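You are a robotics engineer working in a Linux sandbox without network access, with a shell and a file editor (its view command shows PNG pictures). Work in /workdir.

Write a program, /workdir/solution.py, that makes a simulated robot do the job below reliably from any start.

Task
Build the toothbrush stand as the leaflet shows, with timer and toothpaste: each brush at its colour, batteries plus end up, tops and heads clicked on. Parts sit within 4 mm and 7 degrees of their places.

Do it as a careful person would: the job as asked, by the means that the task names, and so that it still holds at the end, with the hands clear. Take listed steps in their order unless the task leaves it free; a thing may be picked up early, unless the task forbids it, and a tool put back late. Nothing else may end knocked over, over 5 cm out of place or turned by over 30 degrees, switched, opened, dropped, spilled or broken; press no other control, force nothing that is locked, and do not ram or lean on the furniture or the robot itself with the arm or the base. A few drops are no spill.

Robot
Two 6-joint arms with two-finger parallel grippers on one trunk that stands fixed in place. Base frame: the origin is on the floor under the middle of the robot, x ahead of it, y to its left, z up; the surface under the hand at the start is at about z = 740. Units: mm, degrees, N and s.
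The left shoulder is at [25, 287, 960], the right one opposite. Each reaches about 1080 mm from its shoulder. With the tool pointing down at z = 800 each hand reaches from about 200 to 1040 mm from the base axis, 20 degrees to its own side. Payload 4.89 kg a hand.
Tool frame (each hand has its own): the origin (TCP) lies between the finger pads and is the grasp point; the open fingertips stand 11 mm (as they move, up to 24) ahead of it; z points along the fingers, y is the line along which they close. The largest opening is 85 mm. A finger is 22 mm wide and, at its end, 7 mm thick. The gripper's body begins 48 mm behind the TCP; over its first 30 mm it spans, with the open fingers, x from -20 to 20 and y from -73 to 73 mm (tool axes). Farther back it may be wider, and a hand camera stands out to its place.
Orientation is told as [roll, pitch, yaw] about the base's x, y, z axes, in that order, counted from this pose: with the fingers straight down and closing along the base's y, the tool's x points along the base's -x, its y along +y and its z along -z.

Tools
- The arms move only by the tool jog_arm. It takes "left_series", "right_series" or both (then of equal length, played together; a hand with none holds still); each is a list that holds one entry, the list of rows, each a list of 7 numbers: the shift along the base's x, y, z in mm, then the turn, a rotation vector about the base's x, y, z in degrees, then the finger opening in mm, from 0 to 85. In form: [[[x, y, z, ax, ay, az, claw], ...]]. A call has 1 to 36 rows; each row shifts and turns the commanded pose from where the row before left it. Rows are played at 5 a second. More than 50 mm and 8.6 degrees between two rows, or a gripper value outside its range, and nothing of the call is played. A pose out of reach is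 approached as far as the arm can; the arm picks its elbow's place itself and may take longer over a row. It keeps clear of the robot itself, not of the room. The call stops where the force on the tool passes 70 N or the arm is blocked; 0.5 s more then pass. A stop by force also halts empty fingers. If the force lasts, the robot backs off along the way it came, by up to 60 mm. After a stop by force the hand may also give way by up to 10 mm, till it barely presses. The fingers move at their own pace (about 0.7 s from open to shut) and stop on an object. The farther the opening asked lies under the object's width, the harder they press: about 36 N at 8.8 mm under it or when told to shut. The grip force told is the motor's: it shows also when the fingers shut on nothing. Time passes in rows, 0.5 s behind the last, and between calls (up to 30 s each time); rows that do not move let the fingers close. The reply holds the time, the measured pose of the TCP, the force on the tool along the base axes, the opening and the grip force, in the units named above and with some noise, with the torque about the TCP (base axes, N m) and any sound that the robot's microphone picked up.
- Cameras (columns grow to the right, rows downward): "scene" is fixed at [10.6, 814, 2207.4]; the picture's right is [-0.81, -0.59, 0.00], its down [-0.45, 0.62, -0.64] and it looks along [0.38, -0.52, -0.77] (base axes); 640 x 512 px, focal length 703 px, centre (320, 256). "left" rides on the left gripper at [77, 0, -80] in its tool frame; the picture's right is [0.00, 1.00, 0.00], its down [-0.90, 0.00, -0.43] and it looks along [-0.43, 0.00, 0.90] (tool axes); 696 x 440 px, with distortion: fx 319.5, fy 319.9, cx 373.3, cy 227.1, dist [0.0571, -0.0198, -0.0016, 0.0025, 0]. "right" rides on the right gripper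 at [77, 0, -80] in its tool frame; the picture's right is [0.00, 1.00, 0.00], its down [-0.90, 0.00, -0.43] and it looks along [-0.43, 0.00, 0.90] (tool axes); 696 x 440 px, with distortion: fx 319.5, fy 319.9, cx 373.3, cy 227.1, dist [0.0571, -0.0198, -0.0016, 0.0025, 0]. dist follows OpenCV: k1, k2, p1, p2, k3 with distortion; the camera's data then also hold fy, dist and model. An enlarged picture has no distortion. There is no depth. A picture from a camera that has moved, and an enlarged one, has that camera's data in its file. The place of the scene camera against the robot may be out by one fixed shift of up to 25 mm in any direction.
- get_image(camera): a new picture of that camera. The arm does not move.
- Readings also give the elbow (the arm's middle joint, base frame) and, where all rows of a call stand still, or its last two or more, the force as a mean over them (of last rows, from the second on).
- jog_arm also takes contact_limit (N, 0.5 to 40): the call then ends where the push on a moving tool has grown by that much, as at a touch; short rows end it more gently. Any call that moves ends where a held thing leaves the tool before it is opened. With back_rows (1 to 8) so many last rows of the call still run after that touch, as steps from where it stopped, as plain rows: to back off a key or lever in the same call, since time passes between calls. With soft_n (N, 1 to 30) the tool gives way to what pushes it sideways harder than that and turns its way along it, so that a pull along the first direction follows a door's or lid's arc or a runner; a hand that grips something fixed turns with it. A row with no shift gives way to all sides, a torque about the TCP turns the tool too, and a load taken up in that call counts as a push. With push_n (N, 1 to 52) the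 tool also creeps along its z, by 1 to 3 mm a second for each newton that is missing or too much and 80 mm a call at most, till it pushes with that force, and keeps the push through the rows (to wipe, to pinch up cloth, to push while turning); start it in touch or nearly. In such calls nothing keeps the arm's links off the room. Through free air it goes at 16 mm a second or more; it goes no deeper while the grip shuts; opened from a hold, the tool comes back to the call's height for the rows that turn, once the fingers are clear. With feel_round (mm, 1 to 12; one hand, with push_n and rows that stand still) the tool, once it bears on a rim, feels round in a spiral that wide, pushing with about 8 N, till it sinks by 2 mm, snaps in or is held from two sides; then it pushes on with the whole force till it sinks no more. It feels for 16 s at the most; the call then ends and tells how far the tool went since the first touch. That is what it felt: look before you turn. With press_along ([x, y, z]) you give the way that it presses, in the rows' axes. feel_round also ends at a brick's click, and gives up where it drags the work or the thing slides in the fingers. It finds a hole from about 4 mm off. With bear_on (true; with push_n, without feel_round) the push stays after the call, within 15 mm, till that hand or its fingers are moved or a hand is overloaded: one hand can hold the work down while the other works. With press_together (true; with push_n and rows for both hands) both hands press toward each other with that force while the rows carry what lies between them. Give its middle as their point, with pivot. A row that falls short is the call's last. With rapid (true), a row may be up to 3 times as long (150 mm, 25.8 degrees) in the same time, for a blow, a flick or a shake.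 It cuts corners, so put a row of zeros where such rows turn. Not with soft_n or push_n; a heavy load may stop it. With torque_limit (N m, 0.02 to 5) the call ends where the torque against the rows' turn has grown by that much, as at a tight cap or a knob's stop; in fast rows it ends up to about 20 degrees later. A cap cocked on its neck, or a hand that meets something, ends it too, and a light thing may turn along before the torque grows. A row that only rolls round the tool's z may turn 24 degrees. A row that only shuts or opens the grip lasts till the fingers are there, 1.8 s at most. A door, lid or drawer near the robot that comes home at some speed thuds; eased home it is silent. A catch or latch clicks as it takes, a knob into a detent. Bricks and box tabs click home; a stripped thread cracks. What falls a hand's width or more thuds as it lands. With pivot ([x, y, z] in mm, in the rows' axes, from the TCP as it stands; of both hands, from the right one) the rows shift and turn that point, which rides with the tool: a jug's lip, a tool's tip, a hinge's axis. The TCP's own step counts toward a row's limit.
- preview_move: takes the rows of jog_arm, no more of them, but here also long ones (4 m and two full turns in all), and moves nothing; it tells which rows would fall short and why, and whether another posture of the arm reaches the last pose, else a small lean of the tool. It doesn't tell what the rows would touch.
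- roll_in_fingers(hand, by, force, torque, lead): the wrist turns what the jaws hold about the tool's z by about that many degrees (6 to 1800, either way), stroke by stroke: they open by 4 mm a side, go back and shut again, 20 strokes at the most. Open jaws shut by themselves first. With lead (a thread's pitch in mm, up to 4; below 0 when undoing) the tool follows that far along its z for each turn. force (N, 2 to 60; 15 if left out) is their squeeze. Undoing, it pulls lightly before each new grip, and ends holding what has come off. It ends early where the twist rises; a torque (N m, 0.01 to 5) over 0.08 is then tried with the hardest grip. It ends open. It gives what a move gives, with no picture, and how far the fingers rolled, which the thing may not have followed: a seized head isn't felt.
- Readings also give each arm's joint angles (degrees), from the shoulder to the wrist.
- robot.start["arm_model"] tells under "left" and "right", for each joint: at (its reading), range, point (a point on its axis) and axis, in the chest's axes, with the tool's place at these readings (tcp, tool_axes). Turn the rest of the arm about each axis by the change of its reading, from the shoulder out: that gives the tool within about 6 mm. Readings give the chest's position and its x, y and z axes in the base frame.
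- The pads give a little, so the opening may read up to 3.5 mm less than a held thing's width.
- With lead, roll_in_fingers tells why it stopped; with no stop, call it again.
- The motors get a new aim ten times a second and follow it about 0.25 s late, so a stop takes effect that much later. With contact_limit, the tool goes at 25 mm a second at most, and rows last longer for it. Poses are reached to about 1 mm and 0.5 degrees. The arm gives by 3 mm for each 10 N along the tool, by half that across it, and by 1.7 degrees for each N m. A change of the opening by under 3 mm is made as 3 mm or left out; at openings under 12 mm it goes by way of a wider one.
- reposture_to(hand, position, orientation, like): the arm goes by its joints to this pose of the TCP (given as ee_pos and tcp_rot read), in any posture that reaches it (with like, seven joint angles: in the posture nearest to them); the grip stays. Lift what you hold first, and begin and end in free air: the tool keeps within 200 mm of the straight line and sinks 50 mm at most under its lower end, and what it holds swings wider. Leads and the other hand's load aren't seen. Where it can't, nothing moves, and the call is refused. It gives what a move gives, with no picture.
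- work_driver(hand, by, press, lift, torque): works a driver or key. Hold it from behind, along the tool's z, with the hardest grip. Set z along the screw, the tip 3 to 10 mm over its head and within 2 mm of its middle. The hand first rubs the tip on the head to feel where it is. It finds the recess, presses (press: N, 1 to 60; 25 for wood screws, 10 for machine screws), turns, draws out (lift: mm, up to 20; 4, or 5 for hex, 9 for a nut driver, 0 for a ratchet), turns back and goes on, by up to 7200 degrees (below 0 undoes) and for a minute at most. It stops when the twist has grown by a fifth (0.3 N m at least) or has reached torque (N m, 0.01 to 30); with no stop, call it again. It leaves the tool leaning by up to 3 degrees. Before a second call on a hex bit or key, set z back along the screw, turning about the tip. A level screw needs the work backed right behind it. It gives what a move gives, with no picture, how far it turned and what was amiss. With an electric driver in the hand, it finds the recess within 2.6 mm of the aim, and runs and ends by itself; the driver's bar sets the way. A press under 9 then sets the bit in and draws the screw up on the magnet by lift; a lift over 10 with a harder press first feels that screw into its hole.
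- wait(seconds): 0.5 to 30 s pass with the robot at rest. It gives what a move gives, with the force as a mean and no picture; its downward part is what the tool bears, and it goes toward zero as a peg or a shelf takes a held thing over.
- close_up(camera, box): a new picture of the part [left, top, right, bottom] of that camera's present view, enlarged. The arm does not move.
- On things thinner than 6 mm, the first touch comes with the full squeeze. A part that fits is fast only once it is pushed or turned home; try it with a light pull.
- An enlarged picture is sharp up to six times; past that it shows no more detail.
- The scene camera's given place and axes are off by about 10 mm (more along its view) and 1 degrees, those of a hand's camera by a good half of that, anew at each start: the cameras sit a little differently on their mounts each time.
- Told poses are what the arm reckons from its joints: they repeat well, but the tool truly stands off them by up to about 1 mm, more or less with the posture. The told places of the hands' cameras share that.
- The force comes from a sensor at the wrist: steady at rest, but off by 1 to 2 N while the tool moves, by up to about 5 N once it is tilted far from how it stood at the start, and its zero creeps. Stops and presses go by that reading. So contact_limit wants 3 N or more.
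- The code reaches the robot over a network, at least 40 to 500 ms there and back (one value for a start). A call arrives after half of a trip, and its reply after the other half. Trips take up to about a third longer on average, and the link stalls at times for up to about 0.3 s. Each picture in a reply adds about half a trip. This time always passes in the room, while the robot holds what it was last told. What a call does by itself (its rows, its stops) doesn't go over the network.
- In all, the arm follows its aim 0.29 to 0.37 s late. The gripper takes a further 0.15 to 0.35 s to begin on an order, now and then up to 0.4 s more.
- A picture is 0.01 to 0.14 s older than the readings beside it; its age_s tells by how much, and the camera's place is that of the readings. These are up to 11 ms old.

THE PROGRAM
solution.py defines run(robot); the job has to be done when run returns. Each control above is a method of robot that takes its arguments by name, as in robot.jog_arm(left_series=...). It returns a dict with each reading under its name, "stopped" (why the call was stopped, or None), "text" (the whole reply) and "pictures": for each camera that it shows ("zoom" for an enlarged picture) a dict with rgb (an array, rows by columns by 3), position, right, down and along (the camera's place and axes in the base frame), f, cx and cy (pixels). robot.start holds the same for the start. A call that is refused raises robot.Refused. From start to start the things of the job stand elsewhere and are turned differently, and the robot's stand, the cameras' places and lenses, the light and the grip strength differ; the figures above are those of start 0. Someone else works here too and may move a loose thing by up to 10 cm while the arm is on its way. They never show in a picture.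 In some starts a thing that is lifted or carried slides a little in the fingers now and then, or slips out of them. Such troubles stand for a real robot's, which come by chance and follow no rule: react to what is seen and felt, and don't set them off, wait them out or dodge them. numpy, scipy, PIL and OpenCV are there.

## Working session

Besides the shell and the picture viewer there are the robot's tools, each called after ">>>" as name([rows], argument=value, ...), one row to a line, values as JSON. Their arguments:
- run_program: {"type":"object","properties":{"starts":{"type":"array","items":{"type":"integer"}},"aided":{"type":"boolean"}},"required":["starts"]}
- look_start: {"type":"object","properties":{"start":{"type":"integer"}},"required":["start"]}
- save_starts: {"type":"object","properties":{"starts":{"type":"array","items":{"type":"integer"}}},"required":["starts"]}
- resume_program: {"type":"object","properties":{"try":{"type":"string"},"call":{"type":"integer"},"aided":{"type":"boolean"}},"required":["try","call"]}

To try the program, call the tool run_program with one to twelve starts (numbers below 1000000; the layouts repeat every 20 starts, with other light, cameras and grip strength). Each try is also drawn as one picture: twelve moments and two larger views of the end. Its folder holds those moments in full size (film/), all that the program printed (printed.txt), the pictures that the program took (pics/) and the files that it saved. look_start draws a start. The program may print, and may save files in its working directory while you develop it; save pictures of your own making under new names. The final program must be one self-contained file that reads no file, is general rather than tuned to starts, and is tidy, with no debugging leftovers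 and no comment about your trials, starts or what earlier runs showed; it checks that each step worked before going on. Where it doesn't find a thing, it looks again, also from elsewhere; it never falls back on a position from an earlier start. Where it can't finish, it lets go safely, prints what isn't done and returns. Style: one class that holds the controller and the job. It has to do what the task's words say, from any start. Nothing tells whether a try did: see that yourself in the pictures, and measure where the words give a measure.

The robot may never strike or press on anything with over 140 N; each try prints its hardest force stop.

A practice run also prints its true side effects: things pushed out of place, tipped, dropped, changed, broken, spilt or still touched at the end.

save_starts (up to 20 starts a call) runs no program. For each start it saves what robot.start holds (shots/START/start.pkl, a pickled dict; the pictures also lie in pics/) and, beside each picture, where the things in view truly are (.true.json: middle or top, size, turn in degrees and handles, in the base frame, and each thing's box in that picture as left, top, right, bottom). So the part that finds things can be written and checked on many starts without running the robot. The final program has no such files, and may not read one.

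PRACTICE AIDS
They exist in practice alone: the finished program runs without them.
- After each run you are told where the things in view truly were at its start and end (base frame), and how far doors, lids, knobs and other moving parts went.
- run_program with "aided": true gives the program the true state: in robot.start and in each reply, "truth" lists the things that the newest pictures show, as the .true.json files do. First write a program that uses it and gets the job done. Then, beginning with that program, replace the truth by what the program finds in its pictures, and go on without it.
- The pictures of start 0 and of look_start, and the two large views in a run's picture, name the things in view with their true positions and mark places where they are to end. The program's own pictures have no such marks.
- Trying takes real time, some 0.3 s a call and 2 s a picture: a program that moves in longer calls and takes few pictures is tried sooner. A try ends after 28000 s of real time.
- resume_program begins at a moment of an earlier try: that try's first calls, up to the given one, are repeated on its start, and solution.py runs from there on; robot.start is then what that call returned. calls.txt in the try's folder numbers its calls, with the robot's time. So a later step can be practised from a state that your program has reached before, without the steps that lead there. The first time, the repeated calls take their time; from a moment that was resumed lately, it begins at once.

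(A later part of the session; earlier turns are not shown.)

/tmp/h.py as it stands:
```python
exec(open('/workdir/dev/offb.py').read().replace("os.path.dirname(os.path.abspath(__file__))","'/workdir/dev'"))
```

View /tmp/m.jpg

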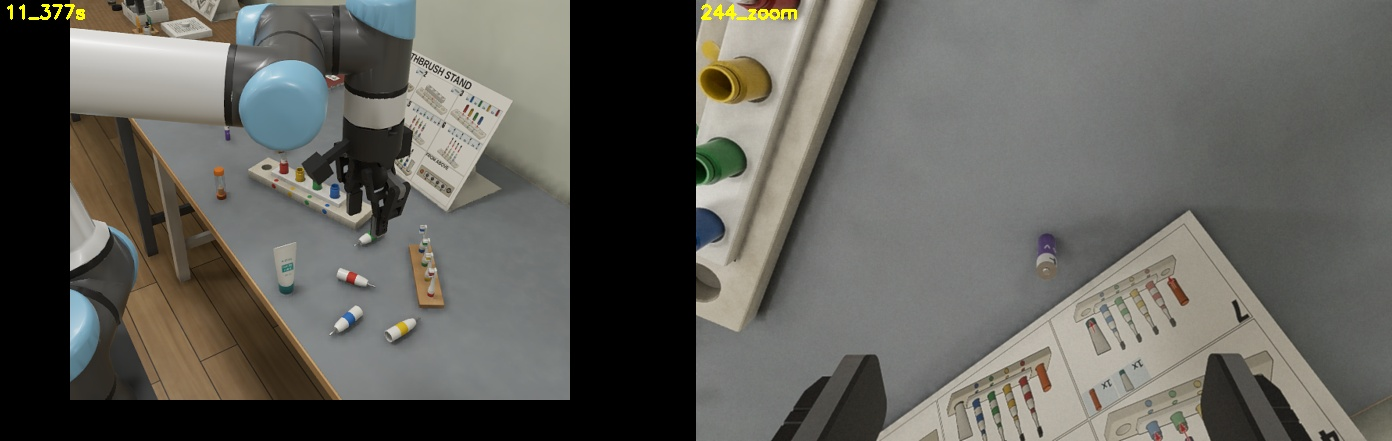

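```bash
cd /workdir/dev; wc -l p1_models.py p2_vision.py p3_control.py p4_job.py hooks.py mock.py; cat p3_control.py
```

```text
  358 p1_models.py
  498 p2_vision.py
  304 p3_control.py
  462 p4_job.py
  101 hooks.py
   60 mock.py
 1783 total


# ---------------------------------------------------------------- the job

class Trouble(Exception):
    """A step did not work out."""


class NoWay(Trouble):
    """The arm cannot get there."""


class DeadEnd(Exception):
    """The job cannot go on."""


class StandBuilder:
    """Builds the stand step by step. One hand works at a time, while the other is parked."""

    def __init__(self, robot):
        self.robot, self.readings = robot, dict(robot.start)
        self.arms = robot.start["arm_model"]
        self.chest = shift(*robot.start["chest position"])
        self.chest[:3, :3] = np.array(robot.start["chest axes"]).T
        self.cameras = {hand: SimpleNamespace(mount=mount_pose(np.zeros(6)), grey=np.full(3, 130.0)) for hand in HANDS}
        self.hand = "right"
        self.command, self.angles, self.opening = self.tool(), tool_angles(self.tool()), OPEN
        self.held, self.grip, self.width, self.clicked = None, None, None, False
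        self.table_outline, self.rack, self.unreached = None, None, {hand: [] for hand in HANDS}
        self.fixtures, self.decoys, self.scenery = np.empty((0, 3)), [], []
        self.stand = new_thing("stand")
        self.liner = new_thing("liner", host=self.stand, seat=shift(z=6))
        barrels = [new_thing("barrel", colour, self.liner, shift(SLOTS[colour], 0, 4)) for colour in COLOURS]
        batteries = [new_thing("battery", "purple", barrel, shift(z=20)) for barrel in barrels]
        tops = [new_thing("top", barrel.colour, barrel, shift(z=50)) for barrel in barrels]
        heads = [new_thing("head", top.colour, top, shift(z=65)) for top in tops]
        extras = [new_thing("timer", "orange", self.stand, shift(-143, 0, 6)),
                  new_thing("paste", "teal", self.stand, shift(143, 0, 6))]
        self.parts = [self.liner, *barrels, *batteries, *tops, *heads, *extras]

    # ------------------------------------------------------------ the working arm

    def use(self, hand):
        """Makes this the working hand, after parking the other."""
        if hand != self.hand:
            self.travel(PARKED[self.hand])
            self.hand = hand
            self.command, self.angles, self.opening = self.tool(), tool_angles(self.tool()), OPEN

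    def tool(self):
        pose = shift(*self.readings[f"{self.hand}_ee_pos"])
        pose[:3, :3] = Rotation.from_euler("xyz", self.readings[f"{self.hand}_tcp_rot"], degrees=True).as_matrix()
        return pose @ TOOL_DOWN

    def height(self):
        return self.tool()[2, 3]

    def gap(self):
        return self.readings[f"{self.hand}_opening"]

    def follow(self, poses, **options):
        """Leads the tool through the poses, a row each; gives why it was stopped, or None."""
        for first in range(0, len(poses), 36):
            path = [self.command, *poses[first:first + 36]]
            rows = [[*map(float, difference(after, before)), float(self.opening)]
                    for before, after in zip(path, path[1:])]
            reply = self.robot.jog_arm(**{f"{self.hand}_series": [rows]}, **options)
            self.command = path[-1]
            self.take_readings(reply)
            if reply["stopped"]:
                return reply["stopped"]
        return None

    def take_readings(self, reply):
        """Notes a reply, and notices a click, a held part that has gone, or a pose that the arm would not go to."""
        self.readings.update(reply)
        self.clicked |= bool(re.search("heard.*(snap|click)", reply["text"]))
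        if reply["stopped"]:
            self.command = self.tool()
        if self.held and self.gap() < self.opening + 0.2 * (self.width - self.opening):
            self.held.pose, self.held = self.tool() @ self.grip, None
            raise Trouble("it slipped out of the fingers")
        if "out of reach" in reply["text"] and np.abs(difference(self.command, self.tool())).max() > 4:
            self.unreached[self.hand].append(self.command)
            self.command = self.tool()
            raise NoWay(f"the {self.hand} arm does not reach there")

    def run_through(self, poses):
        """Moves through free air along the poses and makes sure that the tool has arrived."""
        stopped = self.follow(poses)
        miss = difference(self.tool(), poses[-1])
        if stopped or np.abs(miss).max() > 5:
            self.command = self.tool()
            raise Trouble(f"the {self.hand} arm did not arrive: {stopped or 'out of reach'}")
        self.command = advance(self.command, 0.3 * miss)

    def rise(self, way):
        self.run_through(straight(self.command, shift(z=way) @ self.command))

    def settle(self, goal, tolerance):
        """Goes to a pose exactly; joints stick over short ways, so each new try takes a short run-up."""
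        if np.abs(difference(goal, self.tool())).max() > 2:
            self.travel(np.r_[goal[:3, 3], self.angles + wrap(tool_angles(goal) - self.angles)], goal)
        for _ in range(5):
            miss = difference(goal, self.tool())
            if np.hypot(*miss[:2]) < tolerance and (self.held is not self.liner or abs(miss[5]) < 0.15):
                return
            self.run_through([advance(goal, share * RUN_UP) for share in (0.6, 1, 0.4, 0)])

    def feel_down(self, heights, force):
        """Lowers the tool through these heights, a row each; tells whether it met this force first."""
        poses = [shift(z=z - self.command[2, 3]) @ self.command for z in heights]
        return bool(self.follow(poses, contact_limit=force))

    def set_opening(self, opening):
        self.opening = min(opening, OPEN)
        self.follow([self.command])

    # ------------------------------------------------------------ keeping clear

    def things(self, *left_out):
        """The things whose places are known, but for those left out and the one in the hand."""
        return [thing for thing in [self.stand, *self.parts]
                if thing.pose is not None and all(thing is not other for other in (self.held, *left_out))]

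    def obstacles(self, *left_out):
        return np.vstack([self.fixtures, *map(cloud, self.things(*left_out))])

    def arm_at(self, hand, joints):
        """The joints' points and axes and the tool's pose at these joint readings."""
        arm, pose, points, axes = self.arms[hand], self.chest, [], []
        for point, axis, change in zip(np.array(arm["point"]), np.array(arm["axis"]), joints - arm["at"]):
            points.append(apply(pose, point))
            axes.append(pose[:3, :3] @ axis)
            pose = pose @ shift(*point) @ turn(*axis * change) @ shift(*-point)
        tool = shift(*arm["tcp"])
        tool[:3, :3] = np.array(arm["tool_axes"]).T
        return np.array(points), np.array(axes), pose @ tool

    def arm_fits(self, hand, aim, obstacles):
        """Whether the arm reaches an aim, with its forearm and wrist clear of the table and the obstacles."""
        if any(np.all(np.abs(difference(pose, tool_pose(aim))) < SAME_AIM) for pose in self.unreached[hand]):
            return False
        joints = np.array(self.arms[hand]["at"], float)
        home = self.arm_at(hand, joints)[2]
        start = np.r_[home[:3, 3], tool_angles(home)]
        for share in (0.2, 0.4, 0.6, 0.8, 1, 1, 1, 1):
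            points, axes, pose = self.arm_at(hand, joints)
            miss = difference(tool_pose(start + share * (aim - start)), pose)
            slopes = np.c_[np.radians(np.cross(axes, pose[:3, 3] - points)), axes].T
            joints += np.clip(np.linalg.lstsq(slopes, miss, rcond=1e-4)[0], -60, 60)
        low, high = np.array(self.arms[hand]["range"]).T
        if np.abs(miss).max() > 1 or np.any((low < high) & (np.minimum(joints - low, high - joints) < JOINT_MARGINS)):
            return False
        spots = np.vstack([np.linspace(points[3], points[4], 6), points[5:]])
        gaps = np.linalg.norm(obstacles - spots[:, None], axis=-1).min(1, initial=np.inf)
        return bool(np.all(np.minimum(gaps, spots[:, 2] - TABLE) > ARM_RADII))

    def choose_aim(self, hand, aims, opening, obstacles, sight=None):
        """Of the aims that the arm reaches, the roomiest, with its room; sight is a point to keep in view."""
        rated, boxes = [], hand_boxes(opening)
        for aim in aims:
            pose, near = tool_pose(aim), nearby(obstacles, aim[:3])
            room = min(box_gap(boxes, apply(inverse(pose), near)), underside(pose, boxes[6:]) - TABLE, ROOMY)
            view = 0 if sight is None else line_gap(sight, apply(pose, CAMERA_PLACE), near[near[:, 2] > sight[2]])
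            for yaw in (wrap(aim[3]), wrap(aim[3]) - np.copysign(360, wrap(aim[3]))):
                rated.append((room + 0.1 * min(view, 30) - 0.004 * abs(yaw), room, np.r_[aim[:3], yaw, aim[4]]))
        for _, room, aim in sorted(rated, key=lambda entry: -entry[0]):
            above = np.r_[aim[:2], max(aim[2] + 40, TABLE + 200), aim[3:]]
            if room > 0 and self.arm_fits(hand, aim, obstacles) and self.arm_fits(hand, above, obstacles):
                return room, aim
        return 0.0, None

    def clear_heights(self, aims, margin):
        """For each aim, the lowest height at which the hand and its load keep this margin to everything."""
        bodies, obstacles = [(np.eye(4), hand_boxes(self.opening))], self.obstacles()
        if self.held:
            bodies = [(np.eye(4), hand_boxes(self.width)), (self.grip, bounds(self.held))]
        return np.array([aim[2] + max(lift_to_clear(tool_pose(aim) @ offset, boxes, obstacles, margin)
                                      for offset, boxes in bodies) for aim in aims])

    def has_room(self, aim, margin):
        return self.clear_heights([aim], margin)[0] < aim[2]

    def lowered(self, way):
        """A way that climbs only where it has to, and ends no lower than before."""
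        heights = self.clear_heights(way, CLEARANCE)
        heights[-1] = max(heights[-1], way[-1, 2])
        along = np.r_[0, np.cumsum(np.linalg.norm(np.diff(way, axis=0) * [1, 1, 0, 2, 2], axis=1))]
        heights = (heights - 1.5 * np.maximum(np.abs(along - along[:, None]) - 20, 0)).max(1)
        return np.c_[way[:, :2], heights, way[:, 3:]]

    def hazard(self, way):
        """How much harm a fall of the load could do on a way: more from high up, and near the table's edge."""
        drops = np.maximum(way[1:, 2] - TABLE - np.linalg.norm(self.grip[:3, 3]), 0) + 20
        edges = np.clip([depth_within(self.table_outline, aim) for aim in way[1:]], 20, 300)
        return np.sum(np.linalg.norm(np.diff(way[:, :3], axis=0), axis=1) * drops / edges)

    def ways_to(self, aim):
        """Clear ways to an aim, as rows of aims, the best first.

        A load is offered low bends; then come ever higher lines, and last detours that draw the arm in.
        """
        start = np.r_[self.command[:3, 3], self.angles]
        count = int((np.abs(aim - start) / [15, 15, np.inf, 8, 8]).max()) + 2
        way, phase = np.linspace(start, aim, count), np.linspace(0, np.pi, count)[:, None]
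        if self.held and count > 3:
            aside = np.array([start[1] - aim[1], aim[0] - start[0], 0, 0, 0])
            bends = [way + aside * (bow * np.sin(phase) + skew * np.sin(2 * phase))
                     for bow, skew in grid(np.linspace(-0.36, 0.36, 7), [-0.15, 0, 0.15])]
            yield from sorted(map(self.lowered, bends), key=self.hazard)
        heights = self.clear_heights(way, CLEARANCE if count > 3 else 4.0)
        for floor in np.arange(heights[heights > way[:, 2]].max(initial=way[:, 2].min()), 1200.0, 15.0):
            yield np.c_[way[:, :2], np.maximum(way[:, 2], floor), way[:, 3:]]
        way, phase = np.linspace(start, aim, count + 24), np.linspace(0, np.pi, count + 24)[:, None]
        inward = np.r_[unit(apply(self.chest, self.arms[self.hand]["point"][0])[:2] - way[:, :2].mean(0)), 0, 0, 0]
        for depth in (50, 100, 180, -80):
            yield self.lowered(way + depth * inward * np.minimum(2 * np.sin(phase), 1))

    def travel(self, aim, end=None):
        """Rises as far as need be, crosses over, and sinks to the aim, or to an exact pose near it."""
        obstacles = self.obstacles()
        way = next((way for way in self.ways_to(aim)
                    if all(self.arm_fits(self.hand, step, obstacles) for step in way[:0:-4])), None)
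        if way is None:
            self.unreached[self.hand].append(tool_pose(aim))
            raise NoWay(f"the {self.hand} arm has no clear way")
        steps = np.diff(way, axis=0)
        rows = np.r_[0, np.cumsum(np.maximum(np.linalg.norm(steps[:, :3], axis=1) / (CARRY_SHIFT if self.held else ROW_SHIFT),
                                             np.linalg.norm(steps[:, 3:], axis=1) / ROW_TURN) + 1e-6)]
        poses = straight(self.command, tool_pose(way[0]))
        poses += map(tool_pose, interp1d(rows / rows[-1], way, axis=0)(eased(rows[-1])))
        poses += straight(poses[-1], tool_pose(aim) if end is None else end)
        try:
            self.run_through(poses)
        finally:
            reached = way[np.argmin(np.linalg.norm(way[:, :2] - self.tool()[:2, 3], axis=1)
                                    + np.abs(wrap(way[:, 3] - tool_angles(self.tool())[0]))), 3:]
            self.angles = reached + wrap(tool_angles(self.tool()) - reached)

    # ------------------------------------------------------------ looking

    def look(self, points=None):
        """A picture from the hand at rest; given points, a close-up around them."""
        self.take_readings(self.robot.wait(seconds=0.5))
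        lens, camera = self.robot.start["pictures"][self.hand], self.cameras[self.hand]
        size = np.array(lens["rgb"].shape[1::-1], float)
        box = np.r_[0, 0, size]
        if points is not None:
            pixels = project(make_view(lens, self.tool(), OPEN, camera), points)
            half = size / 2 * np.clip((np.ptp(pixels, axis=0) / size).max() + 0.12, 0.25, 1.0)
            centre = np.clip((pixels.min(0) + pixels.max(0)) / 2, half, size - half)
            box = np.r_[centre - half, centre + half]
        picture = self.robot.close_up(camera=self.hand, box=box.tolist())["pictures"]["zoom"]
        return make_view(picture, self.tool(), self.gap(), camera)

    def look_at(self, point, distance, angles, points=None):
        """A list with a picture of a point from the roomiest of these yaws and tilts; empty if none will do."""
        aims = [np.r_[point - apply(tool_pose([0, 0, 0, *pair]), CAMERA_PLACE + distance * CAMERA_AXES[:, 2]), pair]
                for pair in angles]
        self.opening = self.opening if self.held else OPEN
        aim = self.choose_aim(self.hand, [aim for aim in aims if self.has_room(aim, 12)], OPEN, self.obstacles())[1]
        if aim is None:
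            return []
        try:
            self.travel(aim)
        except NoWay:
            return []
        return [self.look(points)]

    def look_around(self, place, distance, points=None):
        """Pictures of a place from up to three sides."""
        if not self.held:
            self.use(self.hands_for(place)[0])
        sides = [[(0, -25), (45, -25), (-45, -25)], [(-70, 0), (-100, 0), (-40, 0), (110, -50)],
                 [(70, 0), (100, 0), (40, 0), (-110, -50)]]
        return [view for angles in sides
                for view in self.look_at(place, distance, angles, points)
                or self.look_at(place, distance + 100, angles, points)]

    def scan(self, offset):
        """Pictures of the whole table from high up."""
        views = []
        for hand in HANDS:
            self.use(hand)
            self.opening = OPEN
            for x, y in SURVEY[hand]:
                self.travel(np.array([x + offset, y + offset, TABLE + 325, 0.0, -10.0]))
                views.append(self.look())
        return views

    def calibrate_camera(self, far_views):
        """Measures how the hand's camera sits on its mount, by pictures of the stand from several sides."""
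        far_views = [view for view in far_views if view.camera is self.cameras[self.hand]]
        for turned in (0, 15, -15):
            views = [view for along, distance, yaw, tilt in CALIBRATION
                     for view in self.look_at(apply(self.stand.pose, [along, 0, 26]), distance, [(yaw + turned, tilt)])]
            score, pose = search_stand(views[-2:])
            if score > 0.5:
                self.stand.pose = pose
                if calibrate(views + far_views, self.stand) > 0.6:
                    return
            far_views = []
        raise Trouble(f"the {self.hand} camera could not be calibrated on the stand")
```

```bash
cd /workdir/dev; sed -n 1,420p p4_job.py
```

```text
    # ------------------------------------------------------------ finding things

    def survey(self):
        """Finds the stand, calibrates both cameras on it, and then finds everything else."""
        for offset in SCAN_OFFSETS:
            views = self.scan(offset)
            for camera in self.cameras.values():
                camera.grey = table_grey([view for view in views if view.camera is camera])
            score, self.stand.pose = search_stand(views)
            if score > 0.6:
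                break
        else:
            raise DeadEnd("the stand was not found")
        self.map_room(views)
        self.calibrate_camera(views)
        close_views = self.look_at_rack(views)
        self.use("left")
        self.calibrate_camera(views)
        self.map_room(views)
        self.search(views + close_views, self.parts, tumbled=False)
        if all(part.pose is not None for part in self.parts):
            self.scenery = views
        with contextlib.suppress(DeadEnd):
            for part in self.parts:
                if part.pose is None:
                    self.seek(part)

    def map_room(self, views):
        """Finds the table's outline and what must be left alone: the leaflet, the boards and the book."""
        self.table_outline = search_table(views)
        foot = search_leaflet(views, [self.stand, moved(self.liner, search_liner(views)[1])])[1]
        leaflet = apply(foot, grid(np.linspace(0, 300, 21), np.linspace(-220, 220, 31)) @ LEAFLET_AXES)
        boards, books = (search_patches(views, colour, self.table_outline) for colour in ("wood", "red"))
        self.rack = search_rack(views, self.table_outline, None)
        self.fixtures = np.vstack([leaflet, *boards, *books, apply(self.rack, RACK)])
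        margin = grid([-12, 12], [-12, 12], [-18, 4])
        self.decoys = [leaflet] + [(book[:, None] + margin).reshape(-1, 3) for book in books]

    def look_at_rack(self, views):
        """Close pictures of the heads, whose colours are too small to tell from high up."""
        self.rack = search_rack(views, self.table_outline, self.rack)
        self.fixtures = np.vstack([self.fixtures, apply(self.rack, RACK)])
        square, centre = wrap(2 * (bearing(self.rack[:3, 0]) + 90)) / 2, apply(self.rack, [0, 0, 25])
        extent = apply(self.rack, grid([-85, 85], [-20, 20], [0, 75]))
        self.use(self.hands_for(centre)[0])
        return [view for side in (-20, 20)
                for view in self.look_at(centre, 265, [(square + side, 10), (square + side / 2, 0)], extent)]

    def hands_for(self, place):
        """Both hands, the one on that side first."""
        return HANDS if place[1] > self.stand.pose[1, 3] - 60 else HANDS[::-1]

    def search(self, views, wanted, tumbled=True):
        """Looks for these parts in the pictures, once all that known things explain is taken out."""
        erase(views, COLOURS, apply(self.stand.pose, grid([-92, 92], [-42, -22], [5, 26])))
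        for decoy in self.decoys:
            erase(views, HUES, decoy)
        for part in wanted:
            part.pose = None
        for thing in self.things():
            explain(views, thing)
        for part in wanted:
            score, pose = search_liner(views) if part is self.liner else search_part(
                views, part, self.things(), rest_poses(part.kind, tumbled), self.table_outline, self.scenery, tumbled)
            if score > FOUND:
                part.pose = pose
                explain(views, part)

    def seek(self, part):
        """Looks for a part that is not where it was: around that place first, then over the whole table."""
        if part.pose is not None:
            place = np.r_[middle(part)[:2], TABLE + 20]
            views = self.look_around(place, 340, place + circle(0, 150)[:, :3])
            views += self.look_at_rack(views) if part.kind == "head" else []
            doubted = {index: other.pose for index, other in enumerate(self.parts)
                       if other is not part and other is not self.liner and not other.fitted
                       and other.pose is not None and np.linalg.norm(middle(other) - place) < 180
                       and judge(views, moved(other, other.pose), self.things(other, part)) < FOUND}
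            self.search(views, [other for index, other in enumerate(self.parts) if other is part or index in doubted])
            for index, pose in doubted.items():
                if self.parts[index].pose is None:
                    self.parts[index].pose = pose
        for offset in SCAN_OFFSETS:
            if part.pose is None:
                views = self.scan(offset)
                views += self.look_at_rack(views) if part.kind == "head" else []
                self.search(views, [other for other in self.parts if other.pose is None])
        if part.pose is None:
            raise DeadEnd(f"{name(part)} was not found")

    def seek_stand(self):
        """Finds the stand anew, and moves with it what has been fitted."""
        views = self.look_around(middle(self.stand), 400)
        score, pose = search_stand(views)
        stand = moved(self.stand, pose)
        if score > 0.5 and fit_edges(views, stand, [3, 3, 0.5, 0.01, 0.01, 1.5], others=self.things(self.stand)) > 0.4:
            change = stand.pose @ inverse(self.stand.pose)
            for thing in [self.stand, *(part for part in self.parts if part.fitted)]:
                thing.pose = change @ thing.pose

    def confirm(self, part):
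        """Measures a standing part from close above, and makes sure that it is still about where it was."""
        view, seen = self.look(cloud(part)), moved(part, part.pose)
        spread = [2.5, 2.5, 0.01, 0.01, 0.01, 0.01 if part.model.is_round else 6]
        for reach in (5.0, 2.0):
            share = fit_edges([view], seen, spread, others=self.things(part), reach=reach)
        if share < 0.45:
            raise Trouble("it is not where it was seen")
        part.pose = seen.pose

    # ------------------------------------------------------------ picking up

    def take(self, part):
        """Gets a part into a hand, upright and held from above."""
        for _ in range(3):
            if lean(part.pose) > 12:
                self.stand_up(part)
        if lean(part.pose) > 12:
            raise Trouble("it could not be stood up")
        hand, aim, opening = self.plan_grasp(part)
        self.use(hand)
        self.opening = opening
        self.travel(np.r_[aim[:2], max(TABLE + 155, aim[2] + 70), aim[3:]])
        self.confirm(part)
        hand, aim, opening = self.plan_grasp(part)
        self.use(hand)
        self.grasp(part, aim, opening, part.model.height - part.handling.tips + 8)

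    def plan_grasp(self, part):
        """The hand, aim and opening that take a standing part from above, if possible so that it can be fitted."""
        handling, obstacles, plans = part.handling, self.obstacles(part), []
        facing = bearing(part.pose[:3, 0]) + (90 if part.kind == "head" else 0)
        choices = [range(0, 360, 15)] if part.model.is_round else [[facing], [facing + 180]]
        for higher, hand, margin in itertools.product((0, 7), self.hands_for(middle(part)), MARGINS):
            if higher and plans:
                break
            place = apply(part.pose, [0, 0, handling.tips + higher + fingertip(handling.width)])
            for yaws in choices:
                room, aim = self.choose_aim(hand, [np.r_[place, yaw, 0.0] for yaw in yaws], handling.width + margin,
                                            obstacles, middle(part))
                if room > 0.5:
                    merit, there = min(room, 4), self.plan_fit(hand, part, inverse(tool_pose(aim)) @ part.pose)
                    if there is not None:
                        high = all(self.arm_fits(hand, np.r_[end[:2], CRUISE, end[3:]], obstacles) for end in (aim, there))
                        merit += 6 + 2 * high - 0.001 * abs(there[3] - aim[3])
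                    plans.append((merit, hand, aim, handling.width + margin))
            if any(plan[0] > 11 for plan in plans):
                break
        if not plans:
            raise Trouble("there is no room to take it")
        return max(plans, key=lambda plan: plan[0])[1:]

    def grasp(self, part, aim, opening, above):
        """Sinks the last way to the aim with care, shuts the fingers and makes sure of the part's width."""
        self.opening = opening
        self.travel(aim + [0, 0, above, 0, 0])
        self.settle(tool_pose(aim + [0, 0, above, 0, 0]), 0.7)
        view = self.look(cloud(part))
        if fit_edges([view], moved(part, part.pose), [1, 1, 0.5, 0.5, 0.5, 1], others=self.things(part)) < 0.35:
            raise Trouble("it is no longer there")
        if self.feel_down(stairs(aim[2] + above, aim[2], 5.0), 2 * TOUCH):
            raise Trouble("the fingers met something")
        width = width_between(part, tool_pose(aim))
        self.set_opening(max(0.0, width - part.handling.bite))
        if abs(self.gap() - width) > 3.5:
            message = f"the fingers closed to {self.gap():.0f} mm"
            self.set_opening(opening)
            raise Trouble(message)
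        self.held, self.width, self.grip = part, self.gap(), inverse(self.tool()) @ part.pose

    def release(self, margin):
        """Opens the fingers and lifts them clear of the part."""
        part, self.held = self.held, None
        part.pose = self.tool() @ self.grip
        self.set_opening(self.width + margin)
        self.rise(cloud(part)[:, 2].max() + fingertip(self.opening) + 25 - self.height())

    def stand_up(self, part):
        """Takes a toppled part with the hand tilted one way and sets it on its foot with the hand tilted the other.

        Where there is no room for that, it only lays the part down in the open.
        """
        views = self.look_around(middle(part), 240, cloud(part))
        if measure_lying(views, part, self.things(part)) < FOUND:
            raise Trouble("it is not where it was seen")
        for hand, upright in itertools.product(self.hands_for(middle(part)), (True, False)):
            for aim, opening in self.pinches(hand, part, upright, self.obstacles(part)):
                if self.plan_set_down(hand, part, inverse(tool_pose(aim)) @ part.pose, upright) is not None:
                    self.use(hand)
                    self.grasp(part, aim, opening, 30.0)
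                    self.set_down(upright)
                    return
        raise Trouble("there is no room to take it")

    def pinches(self, hand, part, upright, obstacles):
        """Aims and openings with room to pinch a toppled part; if upright, those that allow to stand it up."""
        heading, length = bearing(part.pose[:3, 2]), part.model.height
        ways = [(22, 0, heading + (0 if tilt < 0 else 180), tilt) for tilt in (-45, 45, 35)]
        if not upright:
            ways = [(along, 0, heading + side, tilt) for tilt in (0, -20, -40)
                    for along in (22, length / 2, 10, 0.7 * length) for side in (0, 180)]
            ways += [(length / 2, aside, heading + side, 0) for aside in (0, 7, -7) for side in (90, -90) if length < 60]
        for margin, (along, aside, yaw, tilt) in itertools.product(MARGINS[:2 - upright], ways):
            spot = apply(part.pose, [0, 0, along]) - [0, 0, part.model.rows[0, 1] - 2.5]
            spot[2] = max(spot[2], TABLE + 2.5)
            width = part.handling.width
            for _ in range(2):
                corner = [11 * np.sign(tilt) + aside, 0, fingertip(width)]
                aim = np.r_[spot - apply(tool_pose([0, 0, 0, yaw, tilt]), corner), yaw, tilt]
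                width = width_between(part, tool_pose(aim))
            standing = inverse(part.pose) @ tool_pose(aim)
            if width + margin < OPEN and (not upright or underside(standing, hand_boxes(width + margin)[6:]) > 8):
                room, aim = self.choose_aim(hand, [aim], width + margin, obstacles)
                if room > (5 if upright else 1):
                    yield aim, width + margin

    def plan_set_down(self, hand, part, grip, upright):
        """The aim that stands or lays a part, held with this grip, on a free spot, or None.

        A toppled part stays near its place. An upright one is put where any hand and grip can go on with it:
        halfway to its goal and turned across it.
        """
        obstacles, last, yaws = self.obstacles(part), middle(part), np.arange(0, 360, 30)
        rest = turn(y=-lean(part.pose)) @ turn(z=-bearing(part.pose[:3, 2])) @ shift(*-part.pose[:3, 3]) @ part.pose
        if not upright:
            rest = shift(z=part.model.rows[0, 1]) @ turn(y=90 + DROOPS.get(part.kind, 0)) @ rest
        elif lean(part.pose) < 12:
            last = (last + self.goal(part)[:3, 3]) / 2
            yaws = np.array([-120, -90, -60, 60, 90, 120]) + bearing(self.stand.pose[:3, 0]) - bearing(rest[:3, 0])
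        spots = [np.r_[last[:2] + step, TABLE] for step in grid(*[np.arange(-300.0, 301, 25)] * 2)]
        spots = np.array([spot for spot in spots if depth_within(self.table_outline, spot) > 70])
        space = np.array([np.linalg.norm(obstacles[:, :2] - spot[:2], axis=1).min() for spot in spots])
        wanted = part.model.rows[:, 1].max() + (60 if upright else 120)
        merit = np.minimum(space, wanted) - 0.15 * np.linalg.norm(spots - last, axis=1)
        for spot in spots[np.argsort(-merit)[:45:3]]:
            rests = [moved(part, shift(*spot) @ turn(z=yaw) @ rest) for yaw in yaws]
            poses = [trial.pose @ inverse(grip) for trial in rests if box_free(trial, obstacles)
                     and (upright or any(self.pinches(hand, trial, True, obstacles)))]
            room, aim = self.choose_aim(hand, [np.r_[pose[:3, 3], tool_angles(pose)] for pose in poses],
                                        width_between(part, part.pose @ inverse(grip)) + MARGINS[0], obstacles)
            if room > 8:
                return aim
        return None

    def set_down(self, upright):
        """Stands or lays the held part on a free spot of the table and lets go."""
        part = self.held
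        part.pose = self.tool() @ self.grip
        aim = self.plan_set_down(self.hand, part, self.grip, upright)
        if aim is None:
            raise Trouble("there is no room to set it down")
        self.travel(aim + [0, 0, 50 if upright else 25, 0, 0])
        if upright and self.measure_grip(self.look(apply(self.tool() @ self.grip, part.model.cloud))):
            pose = self.tool() @ self.grip
            self.settle(self.tool_for(shift(*pose[:2, 3], TABLE + 10) @ turn(z=bearing(pose[:3, 0]))), 3.0)
        self.feel_down(stairs(self.height(), aim[2] - 15, 1.5), TOUCH)
        self.release(MARGINS[0])
        if upright:
            part.pose = shift(*part.pose[:2, 3], TABLE) @ turn(z=bearing(part.pose[:3, 0]))

    # ------------------------------------------------------------ fitting

    def goal(self, part):
        """Where a part belongs, upright, by where its host was last seen."""
        entry = apply(part.host.pose @ part.seat, [0, 0, part.handling.depth])
        return shift(*entry) @ shift(z=-part.handling.depth) @ turn(z=bearing(self.stand.pose[:3, 0]))

    def tool_for(self, goal):
        """The tool's pose, as near as may be to its present one, that holds the part at a goal."""
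        return max((goal @ turn(z=spin) @ inverse(self.grip) for spin in spins(self.held, 1)),
                   key=lambda pose: np.sum(pose[:3, :3] * self.tool()[:3, :3]))

    def plan_fit(self, hand, part, grip):
        """The roomiest aim at which a hand with this grip can let go of a part in its place, or None."""
        handling, goal = part.handling, self.goal(part)
        poses = [shift(z=handling.drop) @ goal @ turn(z=spin) @ inverse(grip) for spin in spins(part, 15)]
        return self.choose_aim(hand, [np.r_[pose[:3, 3], tool_angles(pose)] for pose in poses], handling.width + 10,
                               self.obstacles(part, part.host), apply(goal, [0, 0, handling.depth + 5]))[1]

    def measure_grip(self, view):
        """Measures how the held part sits in the fingers, where it may have slid; tells whether it is seen."""
        part, tool, results = self.held, self.tool(), []
        spin, expected, pads = 0.01 if part.model.is_round else 1.0, tool @ self.grip, tool @ shift(z=12)
        for slide in (0, 2, 5, 8, 12, 16):
            seen = moved(part, shift(z=-slide) @ expected)
            spread = [2, 1, 2.5, 0.15, 3, spin] if slide else [1.5, 1, 0.5, 0.15, 1, spin]
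            share = fit_edges([view], seen, spread, pads, reach=4.0 if slide else 3.0)
            colours = 0.0 if part is self.liner else likeness([view], seen)[0]
            results.append((share + 0.5 * colours - (0.05 + 0.003 * slide) * bool(slide), share, seen.pose))
        _, share, pose = max(results, key=lambda result: result[0])
        if lean(pose @ inverse(expected)) < 2:
            pose = advance(expected, difference(pose, expected) * [1, 1, 1, 0, 0, 1])
        if share > 0.4:
            self.grip = inverse(tool) @ pose
        return share > 0.4

    def measure_both(self, part):
        """Holds the part over its place, and measures it and its host in one picture."""
        handling, host = part.handling, part.host
        aim = self.plan_fit(self.hand, part, self.grip)
        if aim is None:
            raise NoWay("the hand cannot get to its place with this grip")
        hovers = [aim + [0, 0, handling.depth - handling.drop + 30 + 0.5 * handling.tips, 0, 0]]
        if part is self.liner:
            hovers = [np.r_[apply(tool_pose(aim), [0, side * (70 + up / 4), -38 - up]), aim[3:]]
                      for up in (0, 40, 80, 120) for side in (1, -1)]
        self.travel(next((hover for hover in hovers if self.has_room(hover, 8)), hovers[-1]))
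        entry = apply(self.goal(part), circle(handling.depth, 24)[:, :3])
        below_fingers = apply(self.tool() @ self.grip, part.model.cloud[part.model.cloud[:, 2] < handling.tips])
        view = self.look(None if host is self.stand else np.vstack([entry, below_fingers]))
        if not self.measure_grip(view):
            raise Trouble("it is not seen in the fingers")
        if part.colour in COLOURS and has_other_colour(view, moved(part, self.tool() @ self.grip)):
            raise Trouble("the part in the fingers has another colour")
        seen = moved(host, host.pose)
        spread = [1.5, 1.5, 0.01, 0.01, 0.01, 0.01] if host.model.is_round else [1.5, 1.5, 0.3, 0.01, 0.01, 0.7]
        if fit_edges([view], seen, spread, others=[moved(part, self.tool() @ self.grip), *self.things(host)]) < 0.45:
            self.seek_stand()
            raise Trouble("its place is not where it was seen")
        host.pose = seen.pose

    def insert(self, part):
        """Lowers the held part into its place by touch, and pushes on where it is tight or has to click."""
        handling, seated = part.handling, self.tool_for(self.goal(part))
        rim, end = seated[2, 3] + handling.depth, seated[2, 3] + handling.drop
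        self.settle(shift(z=handling.depth + 5) @ seated, 0.4)
        self.clicked = False
        self.feel_down(stairs(rim + 5, rim - 4, 1.0) + stairs(rim - 4, end + 6, 1.5 if handling.clicks else 5.0)
                       + stairs(end + 6, end - (0 if handling.drop else 3), 1.5), 2 * TOUCH)
        if self.height() > seated[2, 3] + handling.tight:
            raise Trouble("it met the rim")
        if handling.clicks:
            self.feel_down(stairs(self.height(), end - 25, 2.0), FIRM)
        elif self.height() > end + 2.5:
            self.feel_down(stairs(self.height(), end - 10, 1.0), 3 * TOUCH)
        reached = self.height()
        if reached > self.command[2, 3] + 4:
            self.follow(straight(self.command, self.tool()))
        if reached > end + 3.5 and not self.clicked:
            raise Trouble("it did not go in")

    def press_home(self, part):
        """Feels with the fingertips how deep a part sits, and presses it if it is too high or has to click."""
        opening, level = (6.0, 65.0) if part.kind == "top" else (0.0, part.model.height)
        place = apply(self.goal(part), [0, 0, level + fingertip(opening)])
        aim = self.choose_aim(self.hand, [np.r_[place, self.angles[0] + yaw, 0.0] for yaw in range(0, 360, 30)],
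                              opening, self.obstacles(part, part.host))[1]
        if aim is None:
            raise Trouble("there is no room to press it home")
        self.opening = opening
        self.settle(tool_pose(aim + [0, 0, 25, 0, 0]), 1.0)
        touched = self.feel_down(stairs(place[2] + 25, place[2] + 10, 4.0) + stairs(place[2] + 10, place[2] - 6, 1.5), TOUCH)
        if touched and (part.handling.clicks or self.height() > place[2] + 2):
            self.follow([self.command] * 12, push_n=50)
        miss = self.height() - place[2]
        self.follow(straight(self.command, shift(z=55) @ self.command))
        self.command = self.tool()
        if not touched or abs(miss) > 3.5:
            raise Trouble("it does not sit in its place")

    def is_in_place(self, views, part):
        """Whether the pictures show a part in its place; if so, its pose is measured there."""
        seen = moved(part, self.goal(part))
        spread = [1, 1, 0.01, 0.01, 0.01, 0.01 if part.model.is_round else 2]
        share = fit_edges(views, seen, spread, others=self.things(part))
        miss = difference(seen.pose, self.goal(part))
        if share < 0.45 or np.linalg.norm(miss[:3]) > 3.5 or abs(miss[5]) > 6:
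            return False
        part.pose = seen.pose
        return True

    def fit(self, part):
        """Puts the held part in its place, lets go, and checks that it is there."""
        self.measure_both(part)
        self.insert(part)
        self.release(10.0)
        if part.handling.drop or (part.handling.clicks and not self.clicked):
            self.press_home(part)
        if not self.is_in_place([self.look(None if part is self.liner else cloud(part))], part):
            raise Trouble("it is not seen in its place")

    def has_landed_in_place(self, part):
        """Whether a part that got away near its place is in that place after all; it is then pressed home."""
        placed = moved(part, self.goal(part))
        if part.pose is None or np.linalg.norm((middle(part) - middle(placed))[:2]) > 30:
            return False
        if not self.is_in_place(self.look_around(middle(placed), 300, cloud(placed)), part):
            return False
        if part.handling.drop or part.handling.clicks:
            self.press_home(part)
        return True

    # ------------------------------------------------------------ the whole job

    def place(self, part):
        """Brings a part to its place, trying anew after each trouble."""
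        tries_in_hand, self.unreached = 0, {hand: [] for hand in HANDS}
        for attempt in range(ATTEMPTS):
            try:
                if self.held and (tries_in_hand >= 2 or lean(self.grip) < 160):
                    self.set_down(lean(self.tool() @ self.grip) < 45)
                if not self.held:
                    if attempt and self.has_landed_in_place(part):
                        break
                    if attempt or part.pose is None:
                        self.seek(part)
                    tries_in_hand = 0
                    self.take(part)
                tries_in_hand += 1
                self.fit(part)
                break
            except Trouble as trouble:
                print(f"{name(part)}: {trouble}")
                tries_in_hand += isinstance(trouble, NoWay)
                self.back_off()
        else:
            raise DeadEnd(f"{name(part)} could not be fitted")
        part.fitted = True
```

```bash
cd /workdir/dev; sed -n 420,470p p4_job.py; cat mock.py; cat /tmp/t18.py; cat /tmp/sub.py
```

```text
    def back_off(self):
        """Lifts the hand away from whatever stopped it."""
        with contextlib.suppress(Trouble):
            self.command = self.tool()
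            self.rise(min(50.0, max(0.0, TABLE + 280 - self.height())))

    def inspect(self):
        """Looks at the finished stand; marks as not fitted what is not seen in its place."""
        whole = np.vstack([cloud(part) for part in self.parts])
        views = self.look_around(whole.mean(0), 380, whole)
        for part in self.parts:
            if part.kind in ("head", "timer", "paste") and not self.is_in_place(views, part):
                part.fitted = self.has_landed_in_place(part)

    def let_go(self):
        """Puts down what is still held and takes the hand out of the way."""
        with contextlib.suppress(Trouble, self.robot.Refused):
            if self.held:
                self.set_down(lean(self.tool() @ self.grip) < 45)
        with contextlib.suppress(Trouble, self.robot.Refused):
            self.travel(PARKED[self.hand])

    def build(self):
        try:
            if self.table_outline is None:
                self.survey()
            for _ in range(2):
                for part in self.parts:
                    if not part.fitted:
                        self.place(part)
                self.inspect()
                if all(part.fitted for part in self.parts):
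                    break
        except (Trouble, DeadEnd, self.robot.Refused) as trouble:
            print(f"Stopped: {trouble}")
        self.let_go()
        missing = [name(part) for part in self.parts if not part.fitted]
        print(f"Not done: {', '.join(missing)}" if missing else "The stand is complete.")


def run(robot):
    StandBuilder(robot).build()
"""mock.py seed n [kind] : planning-only test of recoveries from random drops"""
import os,sys,io,contextlib as _c
os.environ['OMP_NUM_THREADS']=os.environ['OPENBLAS_NUM_THREADS']='1'
exec(open('/tmp/h.py').read())
cv2.setNumThreads(1)
fit_edges=lambda *a,**k:1.0
judge=lambda *a,**k:1.0
measure_lying=lambda *a,**k:1.0
likeness=lambda *a,**k:np.ones(1)
B=StandBuilder
B.tool=lambda s:s.poses[s.hand].copy() if hasattr(s,'poses') else np.eye(4)
def follow(s,poses,**o): s.command=poses[-1]; s.poses[s.hand]=poses[-1]; s.rows+=len(poses)
B.follow=follow
B.look=lambda s,points=None:None
B.gap=lambda s:s.w
B.measure_grip=lambda s,v:True
B.confirm=lambda s,p:None
B.seek=lambda s,p:None
B.has_landed_in_place=lambda s,p:False
def feel(s,heights,force):
    z=heights[-1]
    if s.held: z=max(z,s.height()-(apply(s.tool()@s.grip,s.held.model.cloud)[:,2].min()-TABLE))
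    s.follow([shift(z=z-s.command[2,3])@s.command]); return sys._getframe(1).f_code.co_name!='grasp'
B.feel_down=feel
_g=B.grasp
def grasp(s,part,aim,opening,above):
    s.w=width_between(part,tool_pose(aim)); s.log.append(f"{s.hand[0]}{aim[4]:.0f}"); _g(s,part,aim,opening,above)
B.grasp=grasp
def insert(s,part):
    seated=s.tool_for(s.goal(part)); s.settle(shift(z=part.handling.depth+5)@seated,0.4); s.follow([seated])
B.insert=insert; B.press_home=lambda s,p:None; B.is_in_place=lambda s,v,p:True
def case(seed,kind=None):
    rng=np.random.default_rng(seed)
    files=sorted(glob.glob('/workdir/runs/02[89]_*/state_*.pkl')+glob.glob('/workdir/runs/032_*/state_*.pkl'))
    while True:
        f=files[rng.integers(len(files))]; st=pickle.load(open(f,'rb'))
        if hasattr(B,'poses'): del B.poses
        b=builder(st); part=next((p for p in b.parts if not p.fitted),None)
        if part is None or part.pose is None or b.held or (kind and part.kind!=kind) or any(p.pose is None for p in b.parts): continue
        break
    b.poses={h:tool_pose(PARKED[h]) for h in HANDS}; b.poses[b.hand]=b.command; b.rows=0; b.log=[]; b.unreached={h:[] for h in HANDS}
    obs=b.obstacles(part); a,g=middle(part),b.goal(part)[:3,3]
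    while True:
        u=rng.uniform(); at=(a+u*(g-a))[:2]+rng.normal(size=2)*rng.choice([30,80,150])
        rests=[r for r in rest_poses(part.kind,True) if r[2,3]<TABLE+part.model.rows[0,1]+1 and (lean(r)>20 or (r[2,3]==TABLE and rng.uniform()<.3))] if part.kind!='liner' else [shift(z=TABLE)]
        pose=shift(*at)@turn(z=rng.uniform(0,360))@rests[rng.integers(len(rests))]; t=moved(part,pose); pts=cloud(t)
        if min(depth_within(b.table_outline,p) for p in pts[::20])<10: continue
        near=nearby(obs,middle(t))
        if len(near) and (any(inside(o,pts,-1).any() for o in b.things(part)) or np.linalg.norm(b.fixtures[:,None,:2]-pts[::5,:2],axis=-1)[b.fixtures[:,2]<TABLE+30].min()<6): continue
        part.pose=pose; return b,part,f
if __name__=='__main__':
    for seed in (range(int(sys.argv[1]),int(sys.argv[1])+int(sys.argv[2])) if ',' not in sys.argv[1] else [int(x) for x in sys.argv[1].split(',') if x]):
        b,part,f=case(seed,sys.argv[3] if len(sys.argv)>3 else None); m=middle(part); L=lean(part.pose); t0=time.time(); out=io.StringIO()
        gap=np.linalg.norm(b.obstacles(part)[:,None]-cloud(part)[::5],axis=-1).min()
        try:
            with _c.redirect_stdout(out): b.place(part)
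            res='OK'
        except DeadEnd: res='FAIL'
        tr=[l.split(': ')[1] for l in out.getvalue().split('\n') if l]
        print(res,seed,f.split('/')[-2][-3:],part.kind,m[:2].round(),'L' if L>20 else 'U','gap %.0f'%gap,' '.join(b.log),{x:tr.count(x) for x in tr} or '','held' if b.held else '','%.0fs'%(time.time()-t0),flush=True)
exec(open('/tmp/h.py').read())
src=open('/tmp/t10.py').read(); exec(src[src.index('def why'):src.index('_t=B.travel')])
b=builder('/workdir/runs/035_start156/state_172.pkl'); p=b.parts[6]; print(p.pose[:3,3], b.chest[:3,3], b.arms['left']['point'][0])
obs=b.obstacles(p); place=apply(p.pose,[0,0,32+fingertip(14.2)])
for hand in HANDS:
  for yaw in range(-180,180,30):
    aim=np.r_[place,yaw,0]; pose=tool_pose(aim)
    print(hand[0],yaw,'room %.0f'%box_gap(hand_boxes(30),apply(inverse(pose),nearby(obs,place))),why(b,hand,aim,obs),'|',why(b,hand,np.r_[place[:2],940,yaw,0],obs)[:40])
def sub(f,a,b):
    f='/workdir/dev/'+f; s=open(f).read(); assert s.count(a)==1,(f,a,s.count(a)); open(f,'w').write(s.replace(a,b))
```

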